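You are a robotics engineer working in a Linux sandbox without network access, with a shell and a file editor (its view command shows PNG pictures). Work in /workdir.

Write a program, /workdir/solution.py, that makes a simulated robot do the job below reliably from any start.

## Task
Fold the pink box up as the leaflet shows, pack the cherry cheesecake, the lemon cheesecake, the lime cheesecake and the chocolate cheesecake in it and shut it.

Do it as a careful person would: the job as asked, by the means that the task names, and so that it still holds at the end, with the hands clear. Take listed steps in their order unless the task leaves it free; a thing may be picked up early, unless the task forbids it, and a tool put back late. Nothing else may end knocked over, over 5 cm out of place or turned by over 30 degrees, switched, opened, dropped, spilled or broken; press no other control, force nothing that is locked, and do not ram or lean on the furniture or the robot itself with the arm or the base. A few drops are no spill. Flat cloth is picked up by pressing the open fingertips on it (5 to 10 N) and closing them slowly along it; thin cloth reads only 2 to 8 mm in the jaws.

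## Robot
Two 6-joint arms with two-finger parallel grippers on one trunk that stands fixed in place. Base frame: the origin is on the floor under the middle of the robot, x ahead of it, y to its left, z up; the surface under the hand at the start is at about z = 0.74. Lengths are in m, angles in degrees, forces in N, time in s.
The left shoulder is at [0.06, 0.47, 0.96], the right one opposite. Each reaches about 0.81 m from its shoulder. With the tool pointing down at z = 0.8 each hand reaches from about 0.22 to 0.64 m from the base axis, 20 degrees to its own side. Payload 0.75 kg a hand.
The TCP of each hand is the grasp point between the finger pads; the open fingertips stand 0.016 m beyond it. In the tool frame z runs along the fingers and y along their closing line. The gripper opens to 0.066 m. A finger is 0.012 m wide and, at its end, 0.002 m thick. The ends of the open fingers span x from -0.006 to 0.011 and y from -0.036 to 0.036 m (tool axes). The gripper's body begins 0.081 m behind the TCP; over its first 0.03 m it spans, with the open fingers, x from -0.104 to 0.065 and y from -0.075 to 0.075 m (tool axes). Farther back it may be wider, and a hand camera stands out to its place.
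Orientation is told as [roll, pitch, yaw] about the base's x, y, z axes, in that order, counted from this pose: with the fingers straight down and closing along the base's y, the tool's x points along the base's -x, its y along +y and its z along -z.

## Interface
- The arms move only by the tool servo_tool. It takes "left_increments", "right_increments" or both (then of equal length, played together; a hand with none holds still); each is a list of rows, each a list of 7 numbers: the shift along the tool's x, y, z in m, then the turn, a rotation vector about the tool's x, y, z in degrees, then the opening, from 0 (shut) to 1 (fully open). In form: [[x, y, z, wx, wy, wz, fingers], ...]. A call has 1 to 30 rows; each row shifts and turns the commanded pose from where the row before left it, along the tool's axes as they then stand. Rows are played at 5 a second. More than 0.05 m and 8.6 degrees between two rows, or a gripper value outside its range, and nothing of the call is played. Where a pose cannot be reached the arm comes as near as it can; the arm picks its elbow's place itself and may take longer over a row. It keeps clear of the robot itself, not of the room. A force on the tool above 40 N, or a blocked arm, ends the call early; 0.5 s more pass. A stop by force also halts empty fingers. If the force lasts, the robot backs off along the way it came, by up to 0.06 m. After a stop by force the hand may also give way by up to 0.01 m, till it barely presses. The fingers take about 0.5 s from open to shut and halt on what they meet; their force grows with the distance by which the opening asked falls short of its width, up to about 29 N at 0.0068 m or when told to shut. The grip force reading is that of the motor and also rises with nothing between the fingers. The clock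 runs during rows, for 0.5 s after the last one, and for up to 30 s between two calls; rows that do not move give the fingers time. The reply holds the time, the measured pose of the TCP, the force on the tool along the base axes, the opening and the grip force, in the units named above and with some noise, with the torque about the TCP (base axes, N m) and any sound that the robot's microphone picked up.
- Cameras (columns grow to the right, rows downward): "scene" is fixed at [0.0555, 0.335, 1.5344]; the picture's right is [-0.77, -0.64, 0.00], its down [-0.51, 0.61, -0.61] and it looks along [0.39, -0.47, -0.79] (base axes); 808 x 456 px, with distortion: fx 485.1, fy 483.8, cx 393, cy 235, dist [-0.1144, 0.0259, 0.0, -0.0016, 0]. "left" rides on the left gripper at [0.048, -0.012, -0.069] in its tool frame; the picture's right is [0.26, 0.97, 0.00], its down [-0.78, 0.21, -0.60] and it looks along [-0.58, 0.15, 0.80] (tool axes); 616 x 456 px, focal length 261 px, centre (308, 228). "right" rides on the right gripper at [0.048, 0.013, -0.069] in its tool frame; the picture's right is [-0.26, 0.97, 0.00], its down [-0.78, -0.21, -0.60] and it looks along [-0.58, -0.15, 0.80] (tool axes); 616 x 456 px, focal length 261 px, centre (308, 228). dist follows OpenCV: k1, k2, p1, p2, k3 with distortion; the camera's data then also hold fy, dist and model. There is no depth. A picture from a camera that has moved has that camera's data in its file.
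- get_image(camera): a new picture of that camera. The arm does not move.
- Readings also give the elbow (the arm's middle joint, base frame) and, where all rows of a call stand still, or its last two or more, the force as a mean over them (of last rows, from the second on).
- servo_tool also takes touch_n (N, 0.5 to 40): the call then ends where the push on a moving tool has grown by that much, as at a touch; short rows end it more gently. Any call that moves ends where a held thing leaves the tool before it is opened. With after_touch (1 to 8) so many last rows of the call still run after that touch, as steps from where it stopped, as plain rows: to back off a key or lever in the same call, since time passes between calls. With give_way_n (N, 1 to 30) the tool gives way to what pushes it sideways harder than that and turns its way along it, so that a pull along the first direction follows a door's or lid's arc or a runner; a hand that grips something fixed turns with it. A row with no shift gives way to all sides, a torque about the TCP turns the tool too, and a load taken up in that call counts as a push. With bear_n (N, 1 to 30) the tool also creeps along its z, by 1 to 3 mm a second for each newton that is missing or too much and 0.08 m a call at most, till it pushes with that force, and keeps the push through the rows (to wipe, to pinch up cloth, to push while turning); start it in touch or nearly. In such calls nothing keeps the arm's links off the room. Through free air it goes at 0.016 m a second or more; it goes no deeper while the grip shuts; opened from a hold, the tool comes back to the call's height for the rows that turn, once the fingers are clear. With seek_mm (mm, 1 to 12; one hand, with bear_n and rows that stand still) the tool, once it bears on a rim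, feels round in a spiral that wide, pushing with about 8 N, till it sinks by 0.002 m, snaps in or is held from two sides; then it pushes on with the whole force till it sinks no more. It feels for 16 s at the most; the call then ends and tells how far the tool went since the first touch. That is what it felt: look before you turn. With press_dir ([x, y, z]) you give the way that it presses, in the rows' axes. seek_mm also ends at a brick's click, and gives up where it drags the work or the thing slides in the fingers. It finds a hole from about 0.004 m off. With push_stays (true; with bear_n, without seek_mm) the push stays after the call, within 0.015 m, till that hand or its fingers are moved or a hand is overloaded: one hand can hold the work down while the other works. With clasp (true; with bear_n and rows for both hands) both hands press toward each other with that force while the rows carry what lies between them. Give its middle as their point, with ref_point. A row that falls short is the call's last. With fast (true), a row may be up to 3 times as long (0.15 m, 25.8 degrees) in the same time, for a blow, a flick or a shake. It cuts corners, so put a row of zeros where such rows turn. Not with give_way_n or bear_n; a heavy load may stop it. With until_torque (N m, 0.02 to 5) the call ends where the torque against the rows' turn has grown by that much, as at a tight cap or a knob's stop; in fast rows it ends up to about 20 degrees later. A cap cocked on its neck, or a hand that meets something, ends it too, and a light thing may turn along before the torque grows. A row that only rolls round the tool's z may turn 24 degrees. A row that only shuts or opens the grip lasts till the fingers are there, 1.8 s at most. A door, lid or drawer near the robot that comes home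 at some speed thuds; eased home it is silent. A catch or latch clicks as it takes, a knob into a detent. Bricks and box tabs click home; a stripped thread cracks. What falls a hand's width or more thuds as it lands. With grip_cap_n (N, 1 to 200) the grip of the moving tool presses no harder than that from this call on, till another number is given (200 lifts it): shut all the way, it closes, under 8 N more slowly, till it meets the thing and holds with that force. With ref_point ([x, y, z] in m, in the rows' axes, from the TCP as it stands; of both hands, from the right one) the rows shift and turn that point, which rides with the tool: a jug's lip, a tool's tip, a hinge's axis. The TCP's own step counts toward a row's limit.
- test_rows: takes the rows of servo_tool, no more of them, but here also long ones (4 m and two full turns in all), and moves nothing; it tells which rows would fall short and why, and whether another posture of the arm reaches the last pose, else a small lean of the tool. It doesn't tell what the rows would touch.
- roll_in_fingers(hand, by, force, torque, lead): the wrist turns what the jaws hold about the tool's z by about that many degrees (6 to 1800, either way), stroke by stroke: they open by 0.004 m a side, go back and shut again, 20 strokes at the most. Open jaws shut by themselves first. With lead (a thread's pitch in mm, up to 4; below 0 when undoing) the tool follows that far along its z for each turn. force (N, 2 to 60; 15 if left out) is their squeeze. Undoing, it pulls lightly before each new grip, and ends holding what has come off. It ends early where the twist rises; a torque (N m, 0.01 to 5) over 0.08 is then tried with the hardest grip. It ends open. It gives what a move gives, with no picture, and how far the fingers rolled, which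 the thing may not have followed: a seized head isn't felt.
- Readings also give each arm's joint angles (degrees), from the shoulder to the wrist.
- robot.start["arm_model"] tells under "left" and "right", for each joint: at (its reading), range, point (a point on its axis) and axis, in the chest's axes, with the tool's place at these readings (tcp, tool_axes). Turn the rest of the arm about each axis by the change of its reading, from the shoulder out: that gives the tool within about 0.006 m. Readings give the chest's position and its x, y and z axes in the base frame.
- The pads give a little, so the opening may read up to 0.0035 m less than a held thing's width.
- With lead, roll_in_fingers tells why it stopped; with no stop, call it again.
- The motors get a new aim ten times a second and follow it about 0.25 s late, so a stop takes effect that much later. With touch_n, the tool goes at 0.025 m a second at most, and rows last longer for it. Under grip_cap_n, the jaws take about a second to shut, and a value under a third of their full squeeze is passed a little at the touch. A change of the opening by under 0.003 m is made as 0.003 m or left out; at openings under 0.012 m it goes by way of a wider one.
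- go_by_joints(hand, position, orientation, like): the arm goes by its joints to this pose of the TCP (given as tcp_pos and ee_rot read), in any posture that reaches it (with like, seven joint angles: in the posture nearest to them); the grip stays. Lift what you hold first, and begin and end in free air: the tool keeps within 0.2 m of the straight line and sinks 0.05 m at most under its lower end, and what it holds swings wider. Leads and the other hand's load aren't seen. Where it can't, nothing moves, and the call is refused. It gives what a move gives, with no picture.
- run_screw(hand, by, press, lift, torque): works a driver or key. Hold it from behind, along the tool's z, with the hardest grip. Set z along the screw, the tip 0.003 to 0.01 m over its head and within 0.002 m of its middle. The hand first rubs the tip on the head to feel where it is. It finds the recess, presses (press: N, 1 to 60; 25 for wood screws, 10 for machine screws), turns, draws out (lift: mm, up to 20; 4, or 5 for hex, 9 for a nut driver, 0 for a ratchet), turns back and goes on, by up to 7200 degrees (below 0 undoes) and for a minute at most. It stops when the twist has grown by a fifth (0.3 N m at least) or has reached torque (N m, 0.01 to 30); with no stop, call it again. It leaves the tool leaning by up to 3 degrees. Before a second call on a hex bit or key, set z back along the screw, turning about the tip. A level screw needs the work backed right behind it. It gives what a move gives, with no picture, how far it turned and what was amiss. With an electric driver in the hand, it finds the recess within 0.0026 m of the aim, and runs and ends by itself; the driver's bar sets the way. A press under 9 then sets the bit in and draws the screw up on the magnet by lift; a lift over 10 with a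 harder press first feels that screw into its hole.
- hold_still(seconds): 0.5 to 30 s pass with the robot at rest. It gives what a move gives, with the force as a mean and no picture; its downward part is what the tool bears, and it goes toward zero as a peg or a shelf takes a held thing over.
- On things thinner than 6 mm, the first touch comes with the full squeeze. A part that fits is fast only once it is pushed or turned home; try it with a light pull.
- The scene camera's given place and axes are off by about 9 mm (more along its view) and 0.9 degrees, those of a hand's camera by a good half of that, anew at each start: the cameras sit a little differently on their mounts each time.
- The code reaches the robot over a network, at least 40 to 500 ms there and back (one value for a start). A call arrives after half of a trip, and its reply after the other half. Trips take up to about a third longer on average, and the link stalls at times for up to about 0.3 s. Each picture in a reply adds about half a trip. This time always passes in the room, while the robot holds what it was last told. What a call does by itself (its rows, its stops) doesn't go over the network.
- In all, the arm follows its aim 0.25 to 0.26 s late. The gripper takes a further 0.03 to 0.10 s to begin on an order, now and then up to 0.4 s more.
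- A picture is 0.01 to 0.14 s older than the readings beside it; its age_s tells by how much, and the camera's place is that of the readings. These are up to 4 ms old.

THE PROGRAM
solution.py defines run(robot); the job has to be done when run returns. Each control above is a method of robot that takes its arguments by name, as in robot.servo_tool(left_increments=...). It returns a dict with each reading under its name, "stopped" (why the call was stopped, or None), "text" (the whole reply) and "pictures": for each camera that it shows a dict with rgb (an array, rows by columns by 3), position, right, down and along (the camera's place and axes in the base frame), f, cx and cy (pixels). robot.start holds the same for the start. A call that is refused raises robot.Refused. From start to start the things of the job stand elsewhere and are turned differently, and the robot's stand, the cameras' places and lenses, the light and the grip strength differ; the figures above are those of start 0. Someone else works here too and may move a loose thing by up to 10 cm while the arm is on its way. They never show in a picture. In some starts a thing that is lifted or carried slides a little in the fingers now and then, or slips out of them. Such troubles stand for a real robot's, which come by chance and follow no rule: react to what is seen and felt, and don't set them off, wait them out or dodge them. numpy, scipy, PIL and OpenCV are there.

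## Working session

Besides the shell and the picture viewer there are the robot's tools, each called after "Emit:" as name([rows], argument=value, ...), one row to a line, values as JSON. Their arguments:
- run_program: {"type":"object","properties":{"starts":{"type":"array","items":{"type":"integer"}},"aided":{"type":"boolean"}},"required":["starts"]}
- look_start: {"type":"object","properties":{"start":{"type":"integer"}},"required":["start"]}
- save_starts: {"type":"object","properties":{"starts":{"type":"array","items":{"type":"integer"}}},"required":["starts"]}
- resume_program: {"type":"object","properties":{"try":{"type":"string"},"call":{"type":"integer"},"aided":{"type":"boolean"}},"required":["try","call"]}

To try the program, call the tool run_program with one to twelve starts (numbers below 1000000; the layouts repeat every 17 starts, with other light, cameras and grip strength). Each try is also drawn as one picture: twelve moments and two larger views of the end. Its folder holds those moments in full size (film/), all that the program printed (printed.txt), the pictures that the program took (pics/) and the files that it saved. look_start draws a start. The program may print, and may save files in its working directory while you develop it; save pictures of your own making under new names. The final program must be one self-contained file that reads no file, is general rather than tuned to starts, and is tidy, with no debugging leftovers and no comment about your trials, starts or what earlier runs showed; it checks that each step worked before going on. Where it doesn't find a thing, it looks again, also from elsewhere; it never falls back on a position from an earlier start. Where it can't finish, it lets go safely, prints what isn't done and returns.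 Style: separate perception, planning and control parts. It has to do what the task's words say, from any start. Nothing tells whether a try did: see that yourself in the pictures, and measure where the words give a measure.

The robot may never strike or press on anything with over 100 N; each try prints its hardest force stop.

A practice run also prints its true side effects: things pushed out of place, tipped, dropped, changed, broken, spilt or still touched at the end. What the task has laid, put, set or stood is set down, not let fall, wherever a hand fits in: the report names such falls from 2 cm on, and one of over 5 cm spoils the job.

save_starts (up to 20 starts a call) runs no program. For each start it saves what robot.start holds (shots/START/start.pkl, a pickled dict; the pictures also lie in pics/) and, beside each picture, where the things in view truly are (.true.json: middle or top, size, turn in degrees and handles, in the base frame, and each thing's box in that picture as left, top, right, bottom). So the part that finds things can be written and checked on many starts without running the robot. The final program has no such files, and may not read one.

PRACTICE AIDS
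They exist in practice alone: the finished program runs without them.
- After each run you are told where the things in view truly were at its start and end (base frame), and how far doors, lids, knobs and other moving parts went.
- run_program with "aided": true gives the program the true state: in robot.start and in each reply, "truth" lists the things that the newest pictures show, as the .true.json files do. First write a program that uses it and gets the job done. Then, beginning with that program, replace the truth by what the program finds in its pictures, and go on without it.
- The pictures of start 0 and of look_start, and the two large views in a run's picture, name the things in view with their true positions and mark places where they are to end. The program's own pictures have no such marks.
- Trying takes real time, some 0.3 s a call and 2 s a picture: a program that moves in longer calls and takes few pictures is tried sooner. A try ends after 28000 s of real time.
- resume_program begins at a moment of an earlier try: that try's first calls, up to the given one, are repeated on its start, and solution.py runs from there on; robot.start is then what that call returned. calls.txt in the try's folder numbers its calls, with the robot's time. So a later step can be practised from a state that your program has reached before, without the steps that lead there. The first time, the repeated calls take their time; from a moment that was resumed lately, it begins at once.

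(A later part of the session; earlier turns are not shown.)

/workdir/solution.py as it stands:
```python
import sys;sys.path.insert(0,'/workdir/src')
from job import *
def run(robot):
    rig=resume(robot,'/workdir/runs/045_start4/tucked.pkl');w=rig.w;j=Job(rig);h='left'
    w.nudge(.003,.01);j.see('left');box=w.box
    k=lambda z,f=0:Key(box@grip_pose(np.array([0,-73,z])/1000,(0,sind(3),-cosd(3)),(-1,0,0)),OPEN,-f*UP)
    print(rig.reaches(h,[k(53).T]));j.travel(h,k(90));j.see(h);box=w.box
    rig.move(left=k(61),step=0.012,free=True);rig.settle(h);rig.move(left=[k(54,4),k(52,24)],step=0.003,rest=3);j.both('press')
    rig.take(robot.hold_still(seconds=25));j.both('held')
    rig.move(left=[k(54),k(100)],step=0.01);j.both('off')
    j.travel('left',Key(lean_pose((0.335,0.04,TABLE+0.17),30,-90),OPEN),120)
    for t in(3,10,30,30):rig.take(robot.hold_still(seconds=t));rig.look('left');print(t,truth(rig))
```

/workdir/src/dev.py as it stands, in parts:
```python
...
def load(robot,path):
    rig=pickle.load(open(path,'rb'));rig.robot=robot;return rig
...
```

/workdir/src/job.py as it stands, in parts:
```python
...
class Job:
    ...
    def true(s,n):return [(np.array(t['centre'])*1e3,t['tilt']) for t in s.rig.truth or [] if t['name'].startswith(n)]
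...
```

```bash
cd /workdir; for r in 042 045 046 029 022; do d=runs/${r}_start4; echo $r $(stat -c %y $d/solution.py | cut -c12-19) $(ls -tr $d/pics/*.png | head -1 | xargs stat -c %y | cut -c12-19) $(ls -tr $d/pics/*.png | tail -1 | xargs stat -c %y | cut -c12-19) $(ls -tr $d/v*.png | head -1 | xargs stat -c %y | cut -c12-19) $(ls -tr $d/v*.png | tail -1 | xargs stat -c %y | cut -c12-19) $(ls $d/pics/*.png | wc -l); done; ls runs; python3 - <<'E'
import json,glob
for s in range(17):
    t={}
    for f in glob.glob(f'/workdir/shots/{s}/pics/*.true.json'):
        d=json.load(open(f));d=d if isinstance(d,list) else d.get('things',d)
        for o in d:t[o['name']]=o
    g=lambda n:(' '.join('%.0f'%(1e3*v) for v in t[n]['centre'][:2])+' %4.0f'%t[n].get('yaw',0)) if n in t else None
    print(s,'box',g('pink box'),'| board',g('cake board'),'| leaflet',g('box leaflet'),'|',[(n,g(n)) for n in t if not n.startswith(('pink','cake b','box l')) and 'cheese' not in n])
print(t['box leaflet'])
E
cat runs/029_start4/solution.py runs/022_start4/solution.py runs/030_start4/solution.py runs/032_start4/solution.py runs/035_start4/solution.py
```

```text
042 04:58:02 00:00:00 00:00:00 04:58:13 05:02:40 44
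045 05:17:19 00:00:00 00:00:00 05:17:28 05:18:46 18
046 05:21:21 00:00:00 00:00:00 05:22:58 05:23:57 13
029 02:54:23 00:00:00 00:00:00 02:54:29 03:03:37 44
022 01:26:42 00:00:00 00:00:00 01:26:55 01:31:53 27
002_start0
003_start0
003_start16
004_start16
005_start16
006_start16
007_start16
008_start16
009_start16
010_start16
011_start16
012_start16
013_start16
014_start16
015_start16
016_start16
017_start16
018_start4
019_start4
020_start4
021_start4
022_start4
023_start4
024_start4
025_start4
026_start4
027_start4
028_start4
029_start4
030_start4
031_start4
032_start4
033_start4
034_start4
035_start4
036_start4
037_start4
038_start4
039_start4
040_start4
041_start4
042_start4
043_start4
044_start4
045_start4
046_start4
0 box 458 -188  162 | board 418 127 -110 | leaflet None | []
1 box 435 -234  168 | board 480 83  -92 | leaflet None | []
2 box 412 -209  155 | board None | leaflet None | []
3 box 395 -93 -165 | board 430 152   76 | leaflet None | []
4 box 416 -178 -168 | board 499 74   82 | leaflet None | []
5 box 499 -268 -176 | board 413 40  -99 | leaflet None | []
6 box 414 -237  155 | board None | leaflet None | []
7 box 418 -184  168 | board 398 116  -80 | leaflet None | []
8 box 498 -206 -166 | board 444 98  -92 | leaflet None | []
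9 box 382 -115  165 | board None | leaflet None | []
10 box 397 -239  168 | board None | leaflet None | []
11 box 373 -142 -179 | board 420 166  -97 | leaflet None | []
12 box 522 -201  168 | board None | leaflet None | []
13 box 401 -135  169 | board 445 173   85 | leaflet None | []
14 box 360 -215  167 | board 425 52   63 | leaflet None | []
15 box 420 -208 -155 | board 416 68  -85 | leaflet None | []
16 box 397 -145 -174 | board 410 132  -87 | leaflet None | []
import sys;sys.path.insert(0,'/workdir/src')
from job import *
def run(robot):
    rig=resume(robot,'/workdir/runs/022_start4/sideR.pkl');w=rig.w;j=Job(rig);h='right'
    for n,t in(('sideL',146),('sideR',152)):j.pinch(CREASES[n],t,10);j.survey()
    j.slide(np.array([0.365,-0.175,np.pi]),'sideL');j.survey();j.hold((55,-168,3),14);save(rig,'hold')
    for n in('fearL','bearL','bearR','fearR'):
        if n=='bearR':j.let_go('left',20);j.hold((-55,-168,3),14)
        j.twist(ear_grasp(n,20 if n[0]=='f' else 10),158,{'side'+n[-1]:88},4)
    j.let_go('left',30);j.travel('left',j.left_key((0,-260,150),(30,0),width=OPEN),120);j.survey();save(rig,'ears')
    j.fold(CREASES['inner'],140,0,18);j.pin();save(rig,'pin')
    j.raise_front();save(rig,'front');j.roll_front();save(rig,'roll');snap(rig,rig.look('left'));snap(rig,rig.look('scene'))
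import sys;sys.path.insert(0,'/workdir/src')
from job import *
def run(robot):
    rig=resume(robot,'/workdir/runs/018_start4/a.pkl');w=rig.w;j=Job(rig);h='right';goal=np.array([0.405,-0.19,np.pi])
    j.fold(CREASES['sideL'],138,20,72);j.slide(goal,'sideL');j.survey();save(rig,'sideL')
    j.fold(CREASES['sideR'],138,20,72);save(rig,'sideR');j.hold();save(rig,'hold')
    for n in('fearR','fearL'):j.ear(n);j.survey((0,60,200))
import sys;sys.path.insert(0,'/workdir/src')
from job import *
def run(robot):
    rig=resume(robot,'/workdir/runs/029_start4/front.pkl');w=rig.w;j=Job(rig);h='right'
    j.roll_front();save(rig,'roll');snap(rig,rig.look('left'));snap(rig,rig.look('scene'))
import sys;sys.path.insert(0,'/workdir/src')
from job import *
def run(robot):
    rig=resume(robot,'/workdir/runs/030_start4/roll.pkl');w=rig.w;j=Job(rig);h='right'
    j.draw_in();save(rig,'drawn');j.flatten();save(rig,'closed');snap(rig,rig.look('left'));snap(rig,rig.look('scene'))
import sys;sys.path.insert(0,'/workdir/src')
from job import *
def run(robot):
    rig=resume(robot,'/workdir/runs/032_start4/drawn.pkl');w=rig.w;j=Job(rig);h='left'
    j.lock();save(rig,'locked');j.raise_back();save(rig,'back');snap(rig,rig.look('scene'))
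    rig.move(left=[j.wall_key(w.box,22,6,30,rows=3),j.wall_key(w.box,80,6,30)]);j.pin_left();save(rig,'pinned')
    j.travel('right',Key(B(rig,(0,300,260),(0,-.6,-1),(-1,0,0)),0),260);j.see('right','chain',(40,30,20,12,8,5,3,2.5));save(rig,'seen')Traceback (most recent call last):
  File "<stdin>", line 9, in <module>
KeyError: 'box leaflet'
```

```bash
cd /workdir; cut -c1-190 runs/029_start4/out.txt; echo; cut -c1-190 runs/030_start4/out.txt; echo; cut -c1-190 runs/032_start4/out.txt; echo; cut -c1-190 runs/035_start4/out.txt
```

```text
0 sideL r 73/89 E(420 -190 180) sR78 sL82 | T(426 -194 180) sR77 sL82
  146 48 w 10.8 r tip [-68 3 8] err [-2 4 -1] F [-6 -1 20] w 9.4 sq 9
T(425 -195 180) sR77 sL140 bL-8 fL-8
1 survey r 175/201 E(412 -193 180) sR77 sL86 | T(417 -195 181) sR76 sL84
2 sideR r 95/112 E(412 -193 180) sR77 sL84 | T(417 -195 181) sR76 sL84
  ! 228.3 ['stopped in row 13 (right hand): the held thing left the tool; the commanded pose is now the measured one']
  151 48 w 9.3 r tip [72 -1 10] err [0 0 0] F [-1 0 9] w 4.2 sq 6
T(414 -194 181) sR141 sL84 fR-10
  cheat pose
3 survey r 187/199 E(423 -192 180) sR81 sL85 | T(428 -195 180) sR80 sL84
4 grip r 59/84 E(424 -193 180) sR81 sL85 | T(428 -195 180) sR80 sL84
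5 survey r 178/193 E(367 -175 180) sR81 sL84 | T(373 -179 181) sR80 sL84
lean (32, 0)
fingers 0.7894736842105263 (186, 269)
  holds l tip [54 -165 7] err [-1 -1 1] F [2 -3 15] w 0.0 sq 15
saved hold call 137
7 fearL r 75/141 E(367 -180 180) sR81 sL84 | T(373 -179 181) sR80 sL84
  grip r tip [-89 -119 26] err [-5 2 -0] F [1 4 1] w 2.2 sq 22
  60 r tip [-46 -94 26] err [-3 5 -3] F [5 7 0] w 2.0 sq 22
T(369 -181 180) sR80 sL88 fL61
  110 r tip [-42 -56 26] err [-2 4 -2] F [7 9 0] w 2.0 sq 22
T(371 -180 180 tilt 1) sR80 sL88 fL109 F-2
  158 r tip [-62 -43 31] err [3 -9 3] F [-7 -12 -3] w 4.9 sq 22
T(379 -177 183 tilt 7) sR80 sL86 fL140 F2 T2 I2
11 bearL r 55/91 E(369 -181 181) sR81 sL82 fL82 | T(373 -180 181) sL82 fL82
  grip r tip [-86 121 26] err [-1 0 -1] F [1 1 2] w 2.0 sq 22
  60 r tip [-47 99 29] err [-4 1 1] F [-6 -2 -3] w 2.0 sq 22
T(373 -180 181) sL89 bL60
  110 r tip [-43 64 29] err [-3 4 0] F [0 6 2] w 2.0 sq 22
T(372 -181 181) sR80 sL89 bL110 fL82
  158 r tip [-67 41 29] err [-2 7 1] F [7 11 14] w 2.7 sq 22
T(373 -180 181) sR80 sL84 bL152 fL82
lean (32, 0)
fingers 0.9605263157894737 (107, 148)
  holds l tip [-57 -163 7] err [-2 1 2] F [1 -2 15] w 0.0 sq 17
16 bearR r 86/103 E(370 -182 181) sR81 sL83 bL91 fL82 | T(375 -180 181) sR80 fL82
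  grip r tip [84 121 27] err [-1 -0 -0] F [-4 -4 0] w 2.0 sq 22
  60 r tip [42 99 29] err [-1 1 0] F [2 3 4] w 2.0 sq 22
T(374 -180 181) sR87 bR60 bL89 fL82
  110 r tip [38 61 28] err [-2 1 -0] F [2 3 2] w 2.0 sq 22
T(374 -180 181) sR88 sL85 bR110 bL89 fL82
  158 r tip [61 35 28] err [-4 1 0] F [-3 5 9] w 2.2 sq 22
T(374 -180 181) sR86 bR154 bL89 fL82
20 fearR r 64/75 E(370 -181 180) sR81 sL85 bR90 bL89 fL82 | T(373 -180 181) sR81 sL85 bL89 fL82
  grip r tip [85 -120 26] err [-1 1 -1] F [-2 -4 -1] w 2.0 sq 22
  60 r tip [40 -97 28] err [-3 2 -0] F [3 3 2] w 2.0 sq 22
T(374 -180 181) sR88 sL85 bL89 fR60 fL82
  110 r tip [38 -57 28] err [-2 3 -0] F [-1 5 3] w 2.0 sq 22
T(374 -180 181) sR88 sL85 bR90 bL89 fR110 fL82
  158 r tip [64 -34 28] err [-2 0 1] F [-0 5 5] w 2.9 sq 22
T(371 -179 180) sR84 sL85 bR90 fR152 fL82
24 survey r 165/184 E(368 -180 180) sR81 sL85 bR83 bL89 fR88 fL82 | T(371 -179 180) sR81 sL85 bR90 bL89 fR88 fL82
saved ears call 201
25 inner r 69/78 E(369 -180 179) sR81 sL85 bR83 bL89 fR88 fL82 | T(371 -179 180) sR81 sL85 bL89 fR88 fL82
  40 30 w 59.3 r tip [3 -139 6] err [2 9 -14] F [-0 1 3] w 3.0 sq 1
T(370 -170 181) sR81 sL84 bL88 fR88 fL81 I4
26 survey r 147/152 E(370 -183 181) sR81 sL85 bR83 bL89 fR88 fL82 I4 | T(372 -184 182) sR81 sL84 bL88 fR88 fL81 I4
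27 inner r 69/75 E(370 -185 181) sR81 sL85 bR83 bL89 fR88 fL82 I4 | T(372 -184 182) sR81 sL84 bL88 fR88 fL81 I4
  60 42 w 56.4 r tip [-2 -142 23] err [-3 -2 -0] F [-3 -6 13] w 52.0 sq 6
T(372 -185 182) sR81 sL84 bL88 fR88 fL81 T16 I42
28 survey r 145/156 E(368 -192 182) sR81 sL84 bR83 bL89 fR88 fL77 T3 I18 | T(372 -194 182) sR81 sL84 bL88 fR88 fL78 T3 I18
29 pin r 101/115 E(368 -195 181) sR81 sL84 bR89 bL89 fR88 fL77 T3 I18 | T(372 -194 182) sR81 sL84 bR89 bL88 fR88 fL78 T3 I18
  pins r tip [-0 3 5] err [-0 -2 1] F [4 5 23] w 49.3 sq 0
saved pin call 238
fingers 0.7105263157894737 (74, 82)
  up l tip [-3 -65 50] err [-3 -4 -5] F [5 -14 0] w 56.3 sq 2
     T(373 -193 182) sR81 sL80 bR89 bL88 fR88 fL86 F75 T4 I19
  off l tip [-2 -187 92] err [-2 -0 2] F [-5 6 -2] w 55.5 sq 0
     T(373 -193 182) sR81 sL80 bR89 bL88 fR88 fL82 F35 T4 I18
saved front call 245
  70 l tip [1 -72 59] err [1 -0 0] F [4 -8 5] w 45.8 sq 0
     T(373 -193 182) sR80 sL79 bR89 bL88 fR95 fL94 F91 T16 I36
  95 l tip [0 -64 48] err [0 3 4] F [2 -6 7] w 43.6 sq 2
     T(373 -193 182) sR80 sL79 bR89 bL88 fR102 fL101 F92 T32 I46
  124 l tip [-0 -63 46] err [-0 3 15] F [10 -20 19] w 37.4 sq 9
     T(373 -194 182) sR80 sL80 bR89 bL88 fR102 fL101 F92 T26 I66
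  146 l tip [-1 -64 46] err [-1 5 22] F [10 -23 22] w 33.5 sq 18
     T(373 -194 182) sR81 sL81 bR89 bL88 fR100 fL99 F92 T18 I81
saved roll call 254

  peck l tip [0 -65 47] err [0 2 1] F [3 -4 6] w 56.9 sq 1
     T(373 -193 182) sR80 sL79 bR89 bL88 fR95 fL94 F91 T21 I54
  back l tip [-3 -119 71] err [-3 0 1] F [-5 6 -3] w 56.4 sq 0
     T(373 -193 182) sR80 sL79 bR89 bL88 fR88 fL82 F62 T10 I30
  level l tip [-1 -75 43] err [-1 2 2] F [3 -4 7] w 54.3 sq 2
     T(373 -193 182) sR80 sL79 bR89 bL88 fR89 fL88 F86 T21 I66
  -35 l tip [-1 -75 29] err [-1 0 0] F [2 -3 7] w 42.0 sq 3
     T(373 -193 182) sR84 sL84 bR89 bL88 fR90 fL90 F89 T20 I114
  146 l tip [-1 -69 31] err [-1 -0 7] F [8 -16 16] w 25.7 sq 10
     T(373 -193 182) sR85 sL85 bR89 bL88 fR91 fL91 F90 T25 I116
saved roll call 256

saved drawn call 258
{'table': 35, 'plat': 163, 'other': 3, 'card': (14, 'sideL')} True
0 top r 24/33 E(368 -118 182) sR87 sL87 bR89 bL89 fR88 fL90 F90 T39 I123 | T(373 -117 183) sL87 bL88 fL90 F90 T39 I123
  pressed r tip [-52 -87 56] err [-0 -1 0] F [-1 -5 22] w 0.0 sq 18
     T(369 -117 183) sL87 bL88 fL90 F90 T46 I119
   l tip [3 -73 30] err [1 -1 8] F [1 0 -4] w 15.0 sq 3
  squeezed r tip [-53 -86 55] err [-1 1 -1] F [-1 -4 22] w 0.0 sq 17
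     T(371 -119 183 tilt 1) sL88 bL88 fL90 F90 T56 I122
   l tip [3 -74 29] err [0 0 7] F [7 -10 5] w 9.5 sq 20
  right off l tip [2 -73 29] err [-0 1 7] F [5 -8 3] w 9.0 sq 19
     T(371 -120 183 tilt 2) sL88 bL88 fL90 F90 T60 I119
  open l tip [1 -73 27] err [-1 1 5] F [5 -8 3] w 30.2 sq 0
     T(371 -114 183) sL88 bL88 fL89 F87 T43 I103
saved closed call 273

  sq l tip [-2 -75 27] err [-2 1 7] F [5 -10 8] w 10.5 sq 10
     T(372 -119 183 tilt 1) sR88 sL88 bR89 bL88 F90 T52 I122
{'table': 32, 'plat': 166, 'other': 5, 'card': (12, 'sideL')} True
  pressed r tip [-60 -88 60] err [-5 -1 6] F [1 -0 27] w 0.0 sq 16
     T(374 -117 183 tilt 4) sL88 bL88 fL90 F90 T63 I117 B-2
  ! 521.3 ['heard: click, click']
  light r tip [-60 -87 59] err [-5 1 4] F [1 1 27] w 0.0 sq 17
     T(374 -117 183 tilt 2) sL89 bL88 fL90 F90 T80 I100 B-2
  right off l tip [-2 -76 20] err [-2 -0 0] F [-1 0 3] w 10.1 sq 3
     T(372 -118 183) sL89 bL88 fL90 F90 T80 I100
saved locked call 273
4 lid r 77/81 E(367 -121 182) sR89 sL89 bR89 bL89 fR90 fL90 F90 T79 I100 | T(372 -118 183) sL89 bL88 F90 T79 I100
  tilted l tip [-2 -79 23] err [-2 -0 0] F [-5 9 -4] w 8.7 sq 22
     T(375 -119 183 tilt 13) sL89 bL88 F90 T79 I101
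  under l tip [-4 -81 23] err [-4 -2 0] F [-5 5 -4] w 8.7 sq 22
     T(377 -117 183 tilt 13) sL89 bL88 F90 T79 I101
  90 l tip [-1 -76 23] err [-1 -0 1] F [4 -8 2] w 8.5 sq 22
     T(373 -121 183 tilt 7) sL89 bL89 F90 T79 I101 B83 L11
  120 l tip [-1 -76 23] err [-1 -0 1] F [3 -8 3] w 8.5 sq 22
     T(374 -121 183 tilt 8) sL89 bL90 F90 T79 I101 B90 L28
  off l tip [-1 -75 23] err [-1 0 1] F [-1 -0 6] w 8.5 sq 22
     T(373 -122 183 tilt 6) sL89 bL89 F90 T78 I103 B42 L11
saved back call 289
11 pin l 130/142 E(368 -122 182) sR89 sL89 bR89 bL89 fR90 fL90 F90 T76 I100 B36 L9 | T(373 -120 183) sR89 sL89 bR90 bL89 F90 T76 B36 L10
  pins l tip [-2 -9 5] err [-2 2 1] F [-5 7 14] w 60.3 sq 0
saved pinned call 295
12 chain r 151/166 E(367 -123 183) sR89 sL89 bR89 bL89 fR90 fL90 F90 T76 I100 B36 L9 | T(373 -120 183) sR89 sL89 bR90 bL89 F90 T76 B36 L10
saved seen call 297
```

```bash
cd /workdir; cat > solution.py <<'E'
import time
def run(robot):
    t0=time.time();print('begin',time.strftime('%X'))
    robot.hold_still(seconds=20);print('held 20',time.time()-t0);t0=time.time()
    robot.get_image(camera='left');print('picture',time.time()-t0);t0=time.time()
    robot.servo_tool(left_increments=[[0,0,-0.001,0,0,0,1]]*25);print('5 s of rows',time.time()-t0,time.strftime('%X'))
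E
```

```text
(no output)
```

Emit:
run_program(starts=[4,12,14,5], aided=true)

```text
start 4: the program ran to its end; ended at 26 s after 3 calls; force stops 0; side effects: none; picture: runs/047_start4/film.png
truly, at the start (base frame, m): pink box middle [0.416, -0.178, 0.741], turned -168.0 degrees; cherry cheesecake middle [0.618, 0.057, 0.762], turned 82.0 degrees; pink box inside top [0.417, -0.18, 0.743], turned -168.0 degrees; lemon cheesecake middle [0.539, 0.069, 0.762], turned 132.0 degrees; lime cheesecake middle [0.459, 0.08, 0.762], turned -178.0 degrees; chocolate cheesecake middle [0.38, 0.091, 0.762], turned -128.0 degrees; pink box right side middle [0.313, -0.2, 0.741], turned to -0.0 degrees (shut 90.0, open 0.0); pink box inner wall middle [0.383, -0.022, 0.741], turned to 0.0 degrees (shut 90.0, open 0.0); pink box right back ear middle [0.334, -0.301, 0.741], turned to 0.0 degrees (shut 90.0, open 0.0); cake board middle [0.499, 0.074, 0.745], turned 82.0 degrees; pink box back wall middle [0.438, -0.279, 0.741], turned to -0.0 degrees (shut 90.0, open 0.0); pink box wall top middle [0.389, -0.049, 0.741], turned to -0.0 degrees (shut 90.0, open 0.0); pink box right front ear middle [0.291, -0.097, 0.741], turned to -0.0 degrees (shut 90.0, open 0.0); pink box front wall middle [0.395, -0.076, 0.741], turned to -0.0 degrees (shut 90.0, open 0.0); pink box left side middle [0.52, -0.156, 0.741], turned to -0.0 degrees (shut 90.0, open 0.0); pink box right lid wing middle [0.365, -0.399, 0.741], turned to 0.0 degrees (shut 90.0, open 0.0)
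truly, at the end (base frame, m): pink box middle [0.416, -0.178, 0.741], turned -168.0 degrees; cherry cheesecake middle [0.618, 0.057, 0.762], turned 82.0 degrees; pink box inside top [0.417, -0.18, 0.743], turned -168.0 degrees; lemon cheesecake middle [0.539, 0.069, 0.762], turned 132.0 degrees; lime cheesecake middle [0.459, 0.08, 0.762], turned -178.0 degrees; chocolate cheesecake middle [0.38, 0.091, 0.762], turned -128.0 degrees; pink box right side middle [0.313, -0.2, 0.741], turned to -0.0 degrees (shut 90.0, open 0.0); pink box right back ear middle [0.334, -0.301, 0.741], turned to 0.0 degrees (shut 90.0, open 0.0); pink box back wall middle [0.438, -0.279, 0.741], turned to -0.0 degrees (shut 90.0, open 0.0); pink box inner wall middle [0.383, -0.022, 0.741], turned to 0.0 degrees (shut 90.0, open 0.0); pink box right front ear middle [0.291, -0.097, 0.741], turned to -0.0 degrees (shut 90.0, open 0.0); cake board middle [0.499, 0.074, 0.745], turned 82.0 degrees; pink box front wall middle [0.395, -0.076, 0.741], turned to -0.0 degrees (shut 90.0, open 0.0); pink box wall top middle [0.389, -0.049, 0.741], turned to -0.0 degrees (shut 90.0, open 0.0); pink box left side middle [0.52, -0.156, 0.741], turned to -0.0 degrees (shut 90.0, open 0.0); pink box right lid wing middle [0.365, -0.399, 0.741], turned to 0.0 degrees (shut 90.0, open 0.0)
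truly, parts that move: pink box right side turns from 90 (shut) to 0 (open) degrees: -0 at the start, -0 to -0 on the way, -0 at the end; pink box inner wall turns from 90 (shut) to 0 (open) degrees: 0 at the start, 0 to 0 on the way, 0 at the end; pink box right back ear turns from 90 (shut) to 0 (open) degrees: 0 at the start, 0 to 0 on the way, 0 at the end; pink box back wall turns from 90 (shut) to 0 (open) degrees: -0 at the start, -0 to -0 on the way, -0 at the end; pink box wall top turns from 90 (shut) to 0 (open) degrees: -0 at the start, -0 to -0 on the way, -0 at the end; pink box right front ear turns from 90 (shut) to 0 (open) degrees: -0 at the start, -0 to -0 on the way, -0 at the end; pink box front wall turns from 90 (shut) to 0 (open) degrees: -0 at the start, -0 to -0 on the way, -0 at the end; pink box left side turns from 90 (shut) to 0 (open) degrees: -0 at the start, -0 to -0 on the way, -0 at the end
begin 05:29:04
held 20 11.14635705947876
picture 1.2679338455200195
5 s of rows 3.3720157146453857 05:29:20

start 12: the program ran to its end; ended at 27 s after 3 calls; force stops 0; side effects: none; picture: runs/047_start12/film.png
truly, at the start (base frame, m): pink box middle [0.522, -0.201, 0.741], turned 168.0 degrees; cherry cheesecake middle [0.381, 0.143, 0.762], turned -97.0 degrees; pink box inside top [0.521, -0.203, 0.743], turned 168.0 degrees; lemon cheesecake middle [0.46, 0.134, 0.762], turned -47.0 degrees; pink box right side middle [0.418, -0.18, 0.741], turned to -0.0 degrees (shut 90.0, open 0.0); pink box right front ear middle [0.439, -0.077, 0.741], turned to -0.0 degrees (shut 90.0, open 0.0); pink box right back ear middle [0.397, -0.281, 0.741], turned to 0.0 degrees (shut 90.0, open 0.0); pink box front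 wall middle [0.543, -0.1, 0.741], turned to -0.0 degrees (shut 90.0, open 0.0); pink box back wall middle [0.501, -0.303, 0.741], turned to -0.0 degrees (shut 90.0, open 0.0); pink box wall top middle [0.548, -0.072, 0.741], turned to -0.0 degrees (shut 90.0, open 0.0); pink box inner wall middle [0.554, -0.045, 0.741], turned to 0.0 degrees (shut 90.0, open 0.0); pink box right lid wing middle [0.387, -0.383, 0.741], turned to 0.0 degrees (shut 90.0, open 0.0); pink box left side middle [0.626, -0.223, 0.741], turned to -0.0 degrees (shut 90.0, open 0.0); pink box lid middle [0.481, -0.399, 0.741], turned to 0.0 degrees (shut 90.0, open 0.0); pink box left front ear middle [0.647, -0.12, 0.741], turned to -0.0 degrees (shut 90.0, open 0.0); pink box left back ear middle [0.605, -0.324, 0.741], turned to 0.0 degrees (shut 90.0, open 0.0)
truly, at the end (base frame, m): pink box middle [0.522, -0.201, 0.741], turned 168.0 degrees; cherry cheesecake middle [0.381, 0.143, 0.762], turned -97.0 degrees; pink box inside top [0.521, -0.203, 0.743], turned 168.0 degrees; lemon cheesecake middle [0.46, 0.134, 0.762], turned -47.0 degrees; pink box right side middle [0.418, -0.18, 0.741], turned to -0.0 degrees (shut 90.0, open 0.0); pink box right front ear middle [0.439, -0.077, 0.741], turned to -0.0 degrees (shut 90.0, open 0.0); pink box right back ear middle [0.397, -0.281, 0.741], turned to 0.0 degrees (shut 90.0, open 0.0); pink box front wall middle [0.543, -0.1, 0.741], turned to -0.0 degrees (shut 90.0, open 0.0); pink box back wall middle [0.501, -0.303, 0.741], turned to -0.0 degrees (shut 90.0, open 0.0); pink box wall top middle [0.548, -0.072, 0.741], turned to -0.0 degrees (shut 90.0, open 0.0); pink box inner wall middle [0.554, -0.045, 0.741], turned to 0.0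 degrees (shut 90.0, open 0.0); pink box right lid wing middle [0.387, -0.383, 0.741], turned to 0.0 degrees (shut 90.0, open 0.0); pink box left side middle [0.626, -0.223, 0.741], turned to -0.0 degrees (shut 90.0, open 0.0); pink box lid middle [0.481, -0.399, 0.741], turned to 0.0 degrees (shut 90.0, open 0.0); pink box left front ear middle [0.647, -0.12, 0.741], turned to -0.0 degrees (shut 90.0, open 0.0); pink box left back ear middle [0.605, -0.324, 0.741], turned to 0.0 degrees (shut 90.0, open 0.0)
truly, parts that move: pink box right side turns from 90 (shut) to 0 (open) degrees: -0 at the start, -0 to -0 on the way, -0 at the end; pink box right front ear turns from 90 (shut) to 0 (open) degrees: -0 at the start, -0 to -0 on the way, -0 at the end; pink box right back ear turns from 90 (shut) to 0 (open) degrees: 0 at the start, 0 to 0 on the way, 0 at the end; pink box front wall turns from 90 (shut) to 0 (open) degrees: -0 at the start, -0 to -0 on the way, -0 at the end; pink box back wall turns from 90 (shut) to 0 (open) degrees: -0 at the start, -0 to -0 on the way, -0 at the end; pink box wall top turns from 90 (shut) to 0 (open) degrees: -0 at the start, -0 to -0 on the way, -0 at the end; pink box inner wall turns from 90 (shut) to 0 (open) degrees: 0 at the start, 0 to 0 on the way, 0 at the end; pink box right lid wing turns from 90 (shut) to 0 (open) degrees: 0 at the start, 0 to 0 on the way, 0 at the end
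begin 05:29:04
held 20 11.311574935913086
picture 1.3890933990478516
5 s of rows 3.6806936264038086 05:29:21

start 14: the program ran to its end; ended at 27 s after 3 calls; force stops 0; side effects: none; picture: runs/047_start14/film.png
truly, at the start (base frame, m): pink box middle [0.36, -0.215, 0.741], turned 167.0 degrees; cherry cheesecake middle [0.533, -0.002, 0.762], turned 63.0 degrees; pink box inside top [0.359, -0.216, 0.743], turned 167.0 degrees; lemon cheesecake middle [0.461, 0.034, 0.762], turned 113.0 degrees; lime cheesecake middle [0.39, 0.069, 0.762], turned 163.0 degrees; chocolate cheesecake middle [0.318, 0.105, 0.762], turned -147.0 degrees; pink box right front ear middle [0.281, -0.088, 0.741], turned to -0.0 degrees (shut 90.0, open 0.0); pink box right side middle [0.256, -0.19, 0.741], turned to -0.0 degrees (shut 90.0, open 0.0); pink box front wall middle [0.384, -0.114, 0.741], turned to -0.0 degrees (shut 90.0, open 0.0); pink box wall top middle [0.39, -0.087, 0.741], turned to -0.0 degrees (shut 90.0, open 0.0); pink box inner wall middle [0.397, -0.06, 0.741], turned to 0.0 degrees (shut 90.0, open 0.0); cake board middle [0.425, 0.052, 0.745], turned 63.0 degrees; pink box right back ear middle [0.233, -0.29, 0.741], turned to 0.0 degrees (shut 90.0, open 0.0); pink box back wall middle [0.336, -0.316, 0.741], turned to -0.0 degrees (shut 90.0, open 0.0); pink box left front ear middle [0.487, -0.137, 0.741], turned to -0.0 degrees (shut 90.0, open 0.0); pink box left side middle [0.463, -0.24, 0.741], turned to -0.0 degrees (shut 90.0, open 0.0)
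truly, at the end (base frame, m): pink box middle [0.36, -0.215, 0.741], turned 167.0 degrees; cherry cheesecake middle [0.533, -0.002, 0.762], turned 63.0 degrees; pink box inside top [0.359, -0.216, 0.743], turned 167.0 degrees; lemon cheesecake middle [0.461, 0.034, 0.762], turned 113.0 degrees; lime cheesecake middle [0.39, 0.069, 0.762], turned 163.0 degrees; chocolate cheesecake middle [0.318, 0.105, 0.762], turned -147.0 degrees; pink box right front ear middle [0.281, -0.088, 0.741], turned to -0.0 degrees (shut 90.0, open 0.0); pink box right side middle [0.256, -0.19, 0.741], turned to -0.0 degrees (shut 90.0, open 0.0); pink box front wall middle [0.384, -0.114, 0.741], turned to -0.0 degrees (shut 90.0, open 0.0); pink box wall top middle [0.39, -0.087, 0.741], turned to -0.0 degrees (shut 90.0, open 0.0); pink box inner wall middle [0.397, -0.06, 0.741], turned to 0.0 degrees (shut 90.0, open 0.0); pink box right back ear middle [0.233, -0.29, 0.741], turned to 0.0 degrees (shut 90.0, open 0.0); cake board middle [0.425, 0.052, 0.745], turned 63.0 degrees; pink box back wall middle [0.336, -0.316, 0.741], turned to -0.0 degrees (shut 90.0, open 0.0); pink box left front ear middle [0.487, -0.137, 0.741], turned to -0.0 degrees (shut 90.0, open 0.0); pink box left side middle [0.463, -0.24, 0.741], turned to -0.0 degrees (shut 90.0, open 0.0)
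truly, parts that move: pink box right front ear turns from 90 (shut) to 0 (open) degrees: -0 at the start, -0 to -0 on the way, -0 at the end; pink box right side turns from 90 (shut) to 0 (open) degrees: -0 at the start, -0 to -0 on the way, -0 at the end; pink box front wall turns from 90 (shut) to 0 (open) degrees: -0 at the start, -0 to -0 on the way, -0 at the end; pink box wall top turns from 90 (shut) to 0 (open) degrees: -0 at the start, -0 to -0 on the way, -0 at the end; pink box inner wall turns from 90 (shut) to 0 (open) degrees: 0 at the start, 0 to 0 on the way, 0 at the end; pink box right back ear turns from 90 (shut) to 0 (open) degrees: 0 at the start, 0 to 0 on the way, 0 at the end; pink box back wall turns from 90 (shut) to 0 (open) degrees: -0 at the start, -0 to -0 on the way, -0 at the end; pink box left front ear turns from 90 (shut) to 0 (open) degrees: -0 at the start, -0 to -0 on the way, -0 at the end
begin 05:29:05
held 20 11.846505403518677
picture 1.428924322128296
5 s of rows 4.514152526855469 05:29:22

start 5: the program ran to its end; ended at 26 s after 3 calls; force stops 0; side effects: none; picture: runs/047_start5/film.png
truly, at the start (base frame, m): pink box middle [0.499, -0.268, 0.742], turned -176.0 degrees; cherry cheesecake middle [0.295, 0.059, 0.762], turned -99.0 degrees; pink box inside top [0.5, -0.27, 0.743], turned -176.0 degrees; lemon cheesecake middle [0.374, 0.046, 0.762], turned -49.0 degrees; lime cheesecake middle [0.453, 0.034, 0.762], turned 1.0 degrees; chocolate cheesecake middle [0.532, 0.021, 0.762], turned 51.0 degrees; cake board middle [0.413, 0.04, 0.745], turned -99.0 degrees; pink box right side middle [0.394, -0.276, 0.742], turned to -0.0 degrees (shut 90.0, open 0.0); pink box right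 front ear middle [0.386, -0.172, 0.742], turned to -0.0 degrees (shut 90.0, open 0.0); pink box front wall middle [0.492, -0.165, 0.742], turned to -0.0 degrees (shut 90.0, open 0.0); pink box right back ear middle [0.402, -0.379, 0.741], turned to 0.0 degrees (shut 90.0, open 0.0); pink box wall top middle [0.489, -0.137, 0.741], turned to 0.0 degrees (shut 90.0, open 0.0); pink box inner wall middle [0.487, -0.109, 0.741], turned to 0.0 degrees (shut 90.0, open 0.0); pink box back wall middle [0.507, -0.372, 0.742], turned to 0.0 degrees (shut 90.0, open 0.0); pink box left side middle [0.605, -0.26, 0.742], turned to -0.0 degrees (shut 90.0, open 0.0); pink box left front ear middle [0.597, -0.156, 0.742], turned to -0.0 degrees (shut 90.0, open 0.0)
truly, at the end (base frame, m): pink box middle [0.499, -0.268, 0.742], turned -176.0 degrees; cherry cheesecake middle [0.295, 0.059, 0.762], turned -99.0 degrees; pink box inside top [0.5, -0.27, 0.743], turned -176.0 degrees; lemon cheesecake middle [0.374, 0.046, 0.762], turned -49.0 degrees; lime cheesecake middle [0.453, 0.034, 0.762], turned 1.0 degrees; chocolate cheesecake middle [0.532, 0.021, 0.762], turned 51.0 degrees; pink box right side middle [0.394, -0.276, 0.742], turned to -0.0 degrees (shut 90.0, open 0.0); cake board middle [0.413, 0.04, 0.745], turned -99.0 degrees; pink box right front ear middle [0.386, -0.172, 0.742], turned to -0.0 degrees (shut 90.0, open 0.0); pink box front wall middle [0.492, -0.165, 0.742], turned to -0.0 degrees (shut 90.0, open 0.0); pink box right back ear middle [0.402, -0.379, 0.741], turned to 0.0 degrees (shut 90.0, open 0.0); pink box wall top middle [0.489, -0.137, 0.741], turned to 0.0 degrees (shut 90.0, open 0.0); pink box inner wall middle [0.487, -0.109, 0.741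], turned to 0.0 degrees (shut 90.0, open 0.0); pink box back wall middle [0.507, -0.372, 0.742], turned to 0.0 degrees (shut 90.0, open 0.0); pink box left side middle [0.605, -0.26, 0.742], turned to -0.0 degrees (shut 90.0, open 0.0); pink box left front ear middle [0.597, -0.156, 0.742], turned to -0.0 degrees (shut 90.0, open 0.0)
truly, parts that move: pink box right side turns from 90 (shut) to 0 (open) degrees: -0 at the start, -0 to -0 on the way, -0 at the end; pink box right front ear turns from 90 (shut) to 0 (open) degrees: -0 at the start, -0 to -0 on the way, -0 at the end; pink box front wall turns from 90 (shut) to 0 (open) degrees: -0 at the start, -0 to -0 on the way, -0 at the end; pink box right back ear turns from 90 (shut) to 0 (open) degrees: 0 at the start, 0 to 0 on the way, 0 at the end; pink box wall top turns from 90 (shut) to 0 (open) degrees: 0 at the start, 0 to 0 on the way, 0 at the end; pink box inner wall turns from 90 (shut) to 0 (open) degrees: 0 at the start, 0 to 0 on the way, 0 at the end; pink box back wall turns from 90 (shut) to 0 (open) degrees: 0 at the start, 0 to 0 on the way, 0 at the end; pink box left side turns from 90 (shut) to 0 (open) degrees: -0 at the start, -0 to -0 on the way, -0 at the end
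begin 05:29:05
held 20 11.210603713989258
picture 1.3029532432556152
5 s of rows 4.312877416610718 05:29:22
```

```bash
cd /workdir; for d in $(ls -d runs/* | tail -4); do echo $d; cat $d/printed.txt; done
```

```text
runs/047_start12
begin 05:29:04
held 20 11.311574935913086
picture 1.3890933990478516
5 s of rows 3.6806936264038086 05:29:21
runs/047_start14
begin 05:29:05
held 20 11.846505403518677
picture 1.428924322128296
5 s of rows 4.514152526855469 05:29:22
runs/047_start4
begin 05:29:04
held 20 11.14635705947876
picture 1.2679338455200195
5 s of rows 3.3720157146453857 05:29:20
runs/047_start5
begin 05:29:05
held 20 11.210603713989258
picture 1.3029532432556152
5 s of rows 4.312877416610718 05:29:22
```

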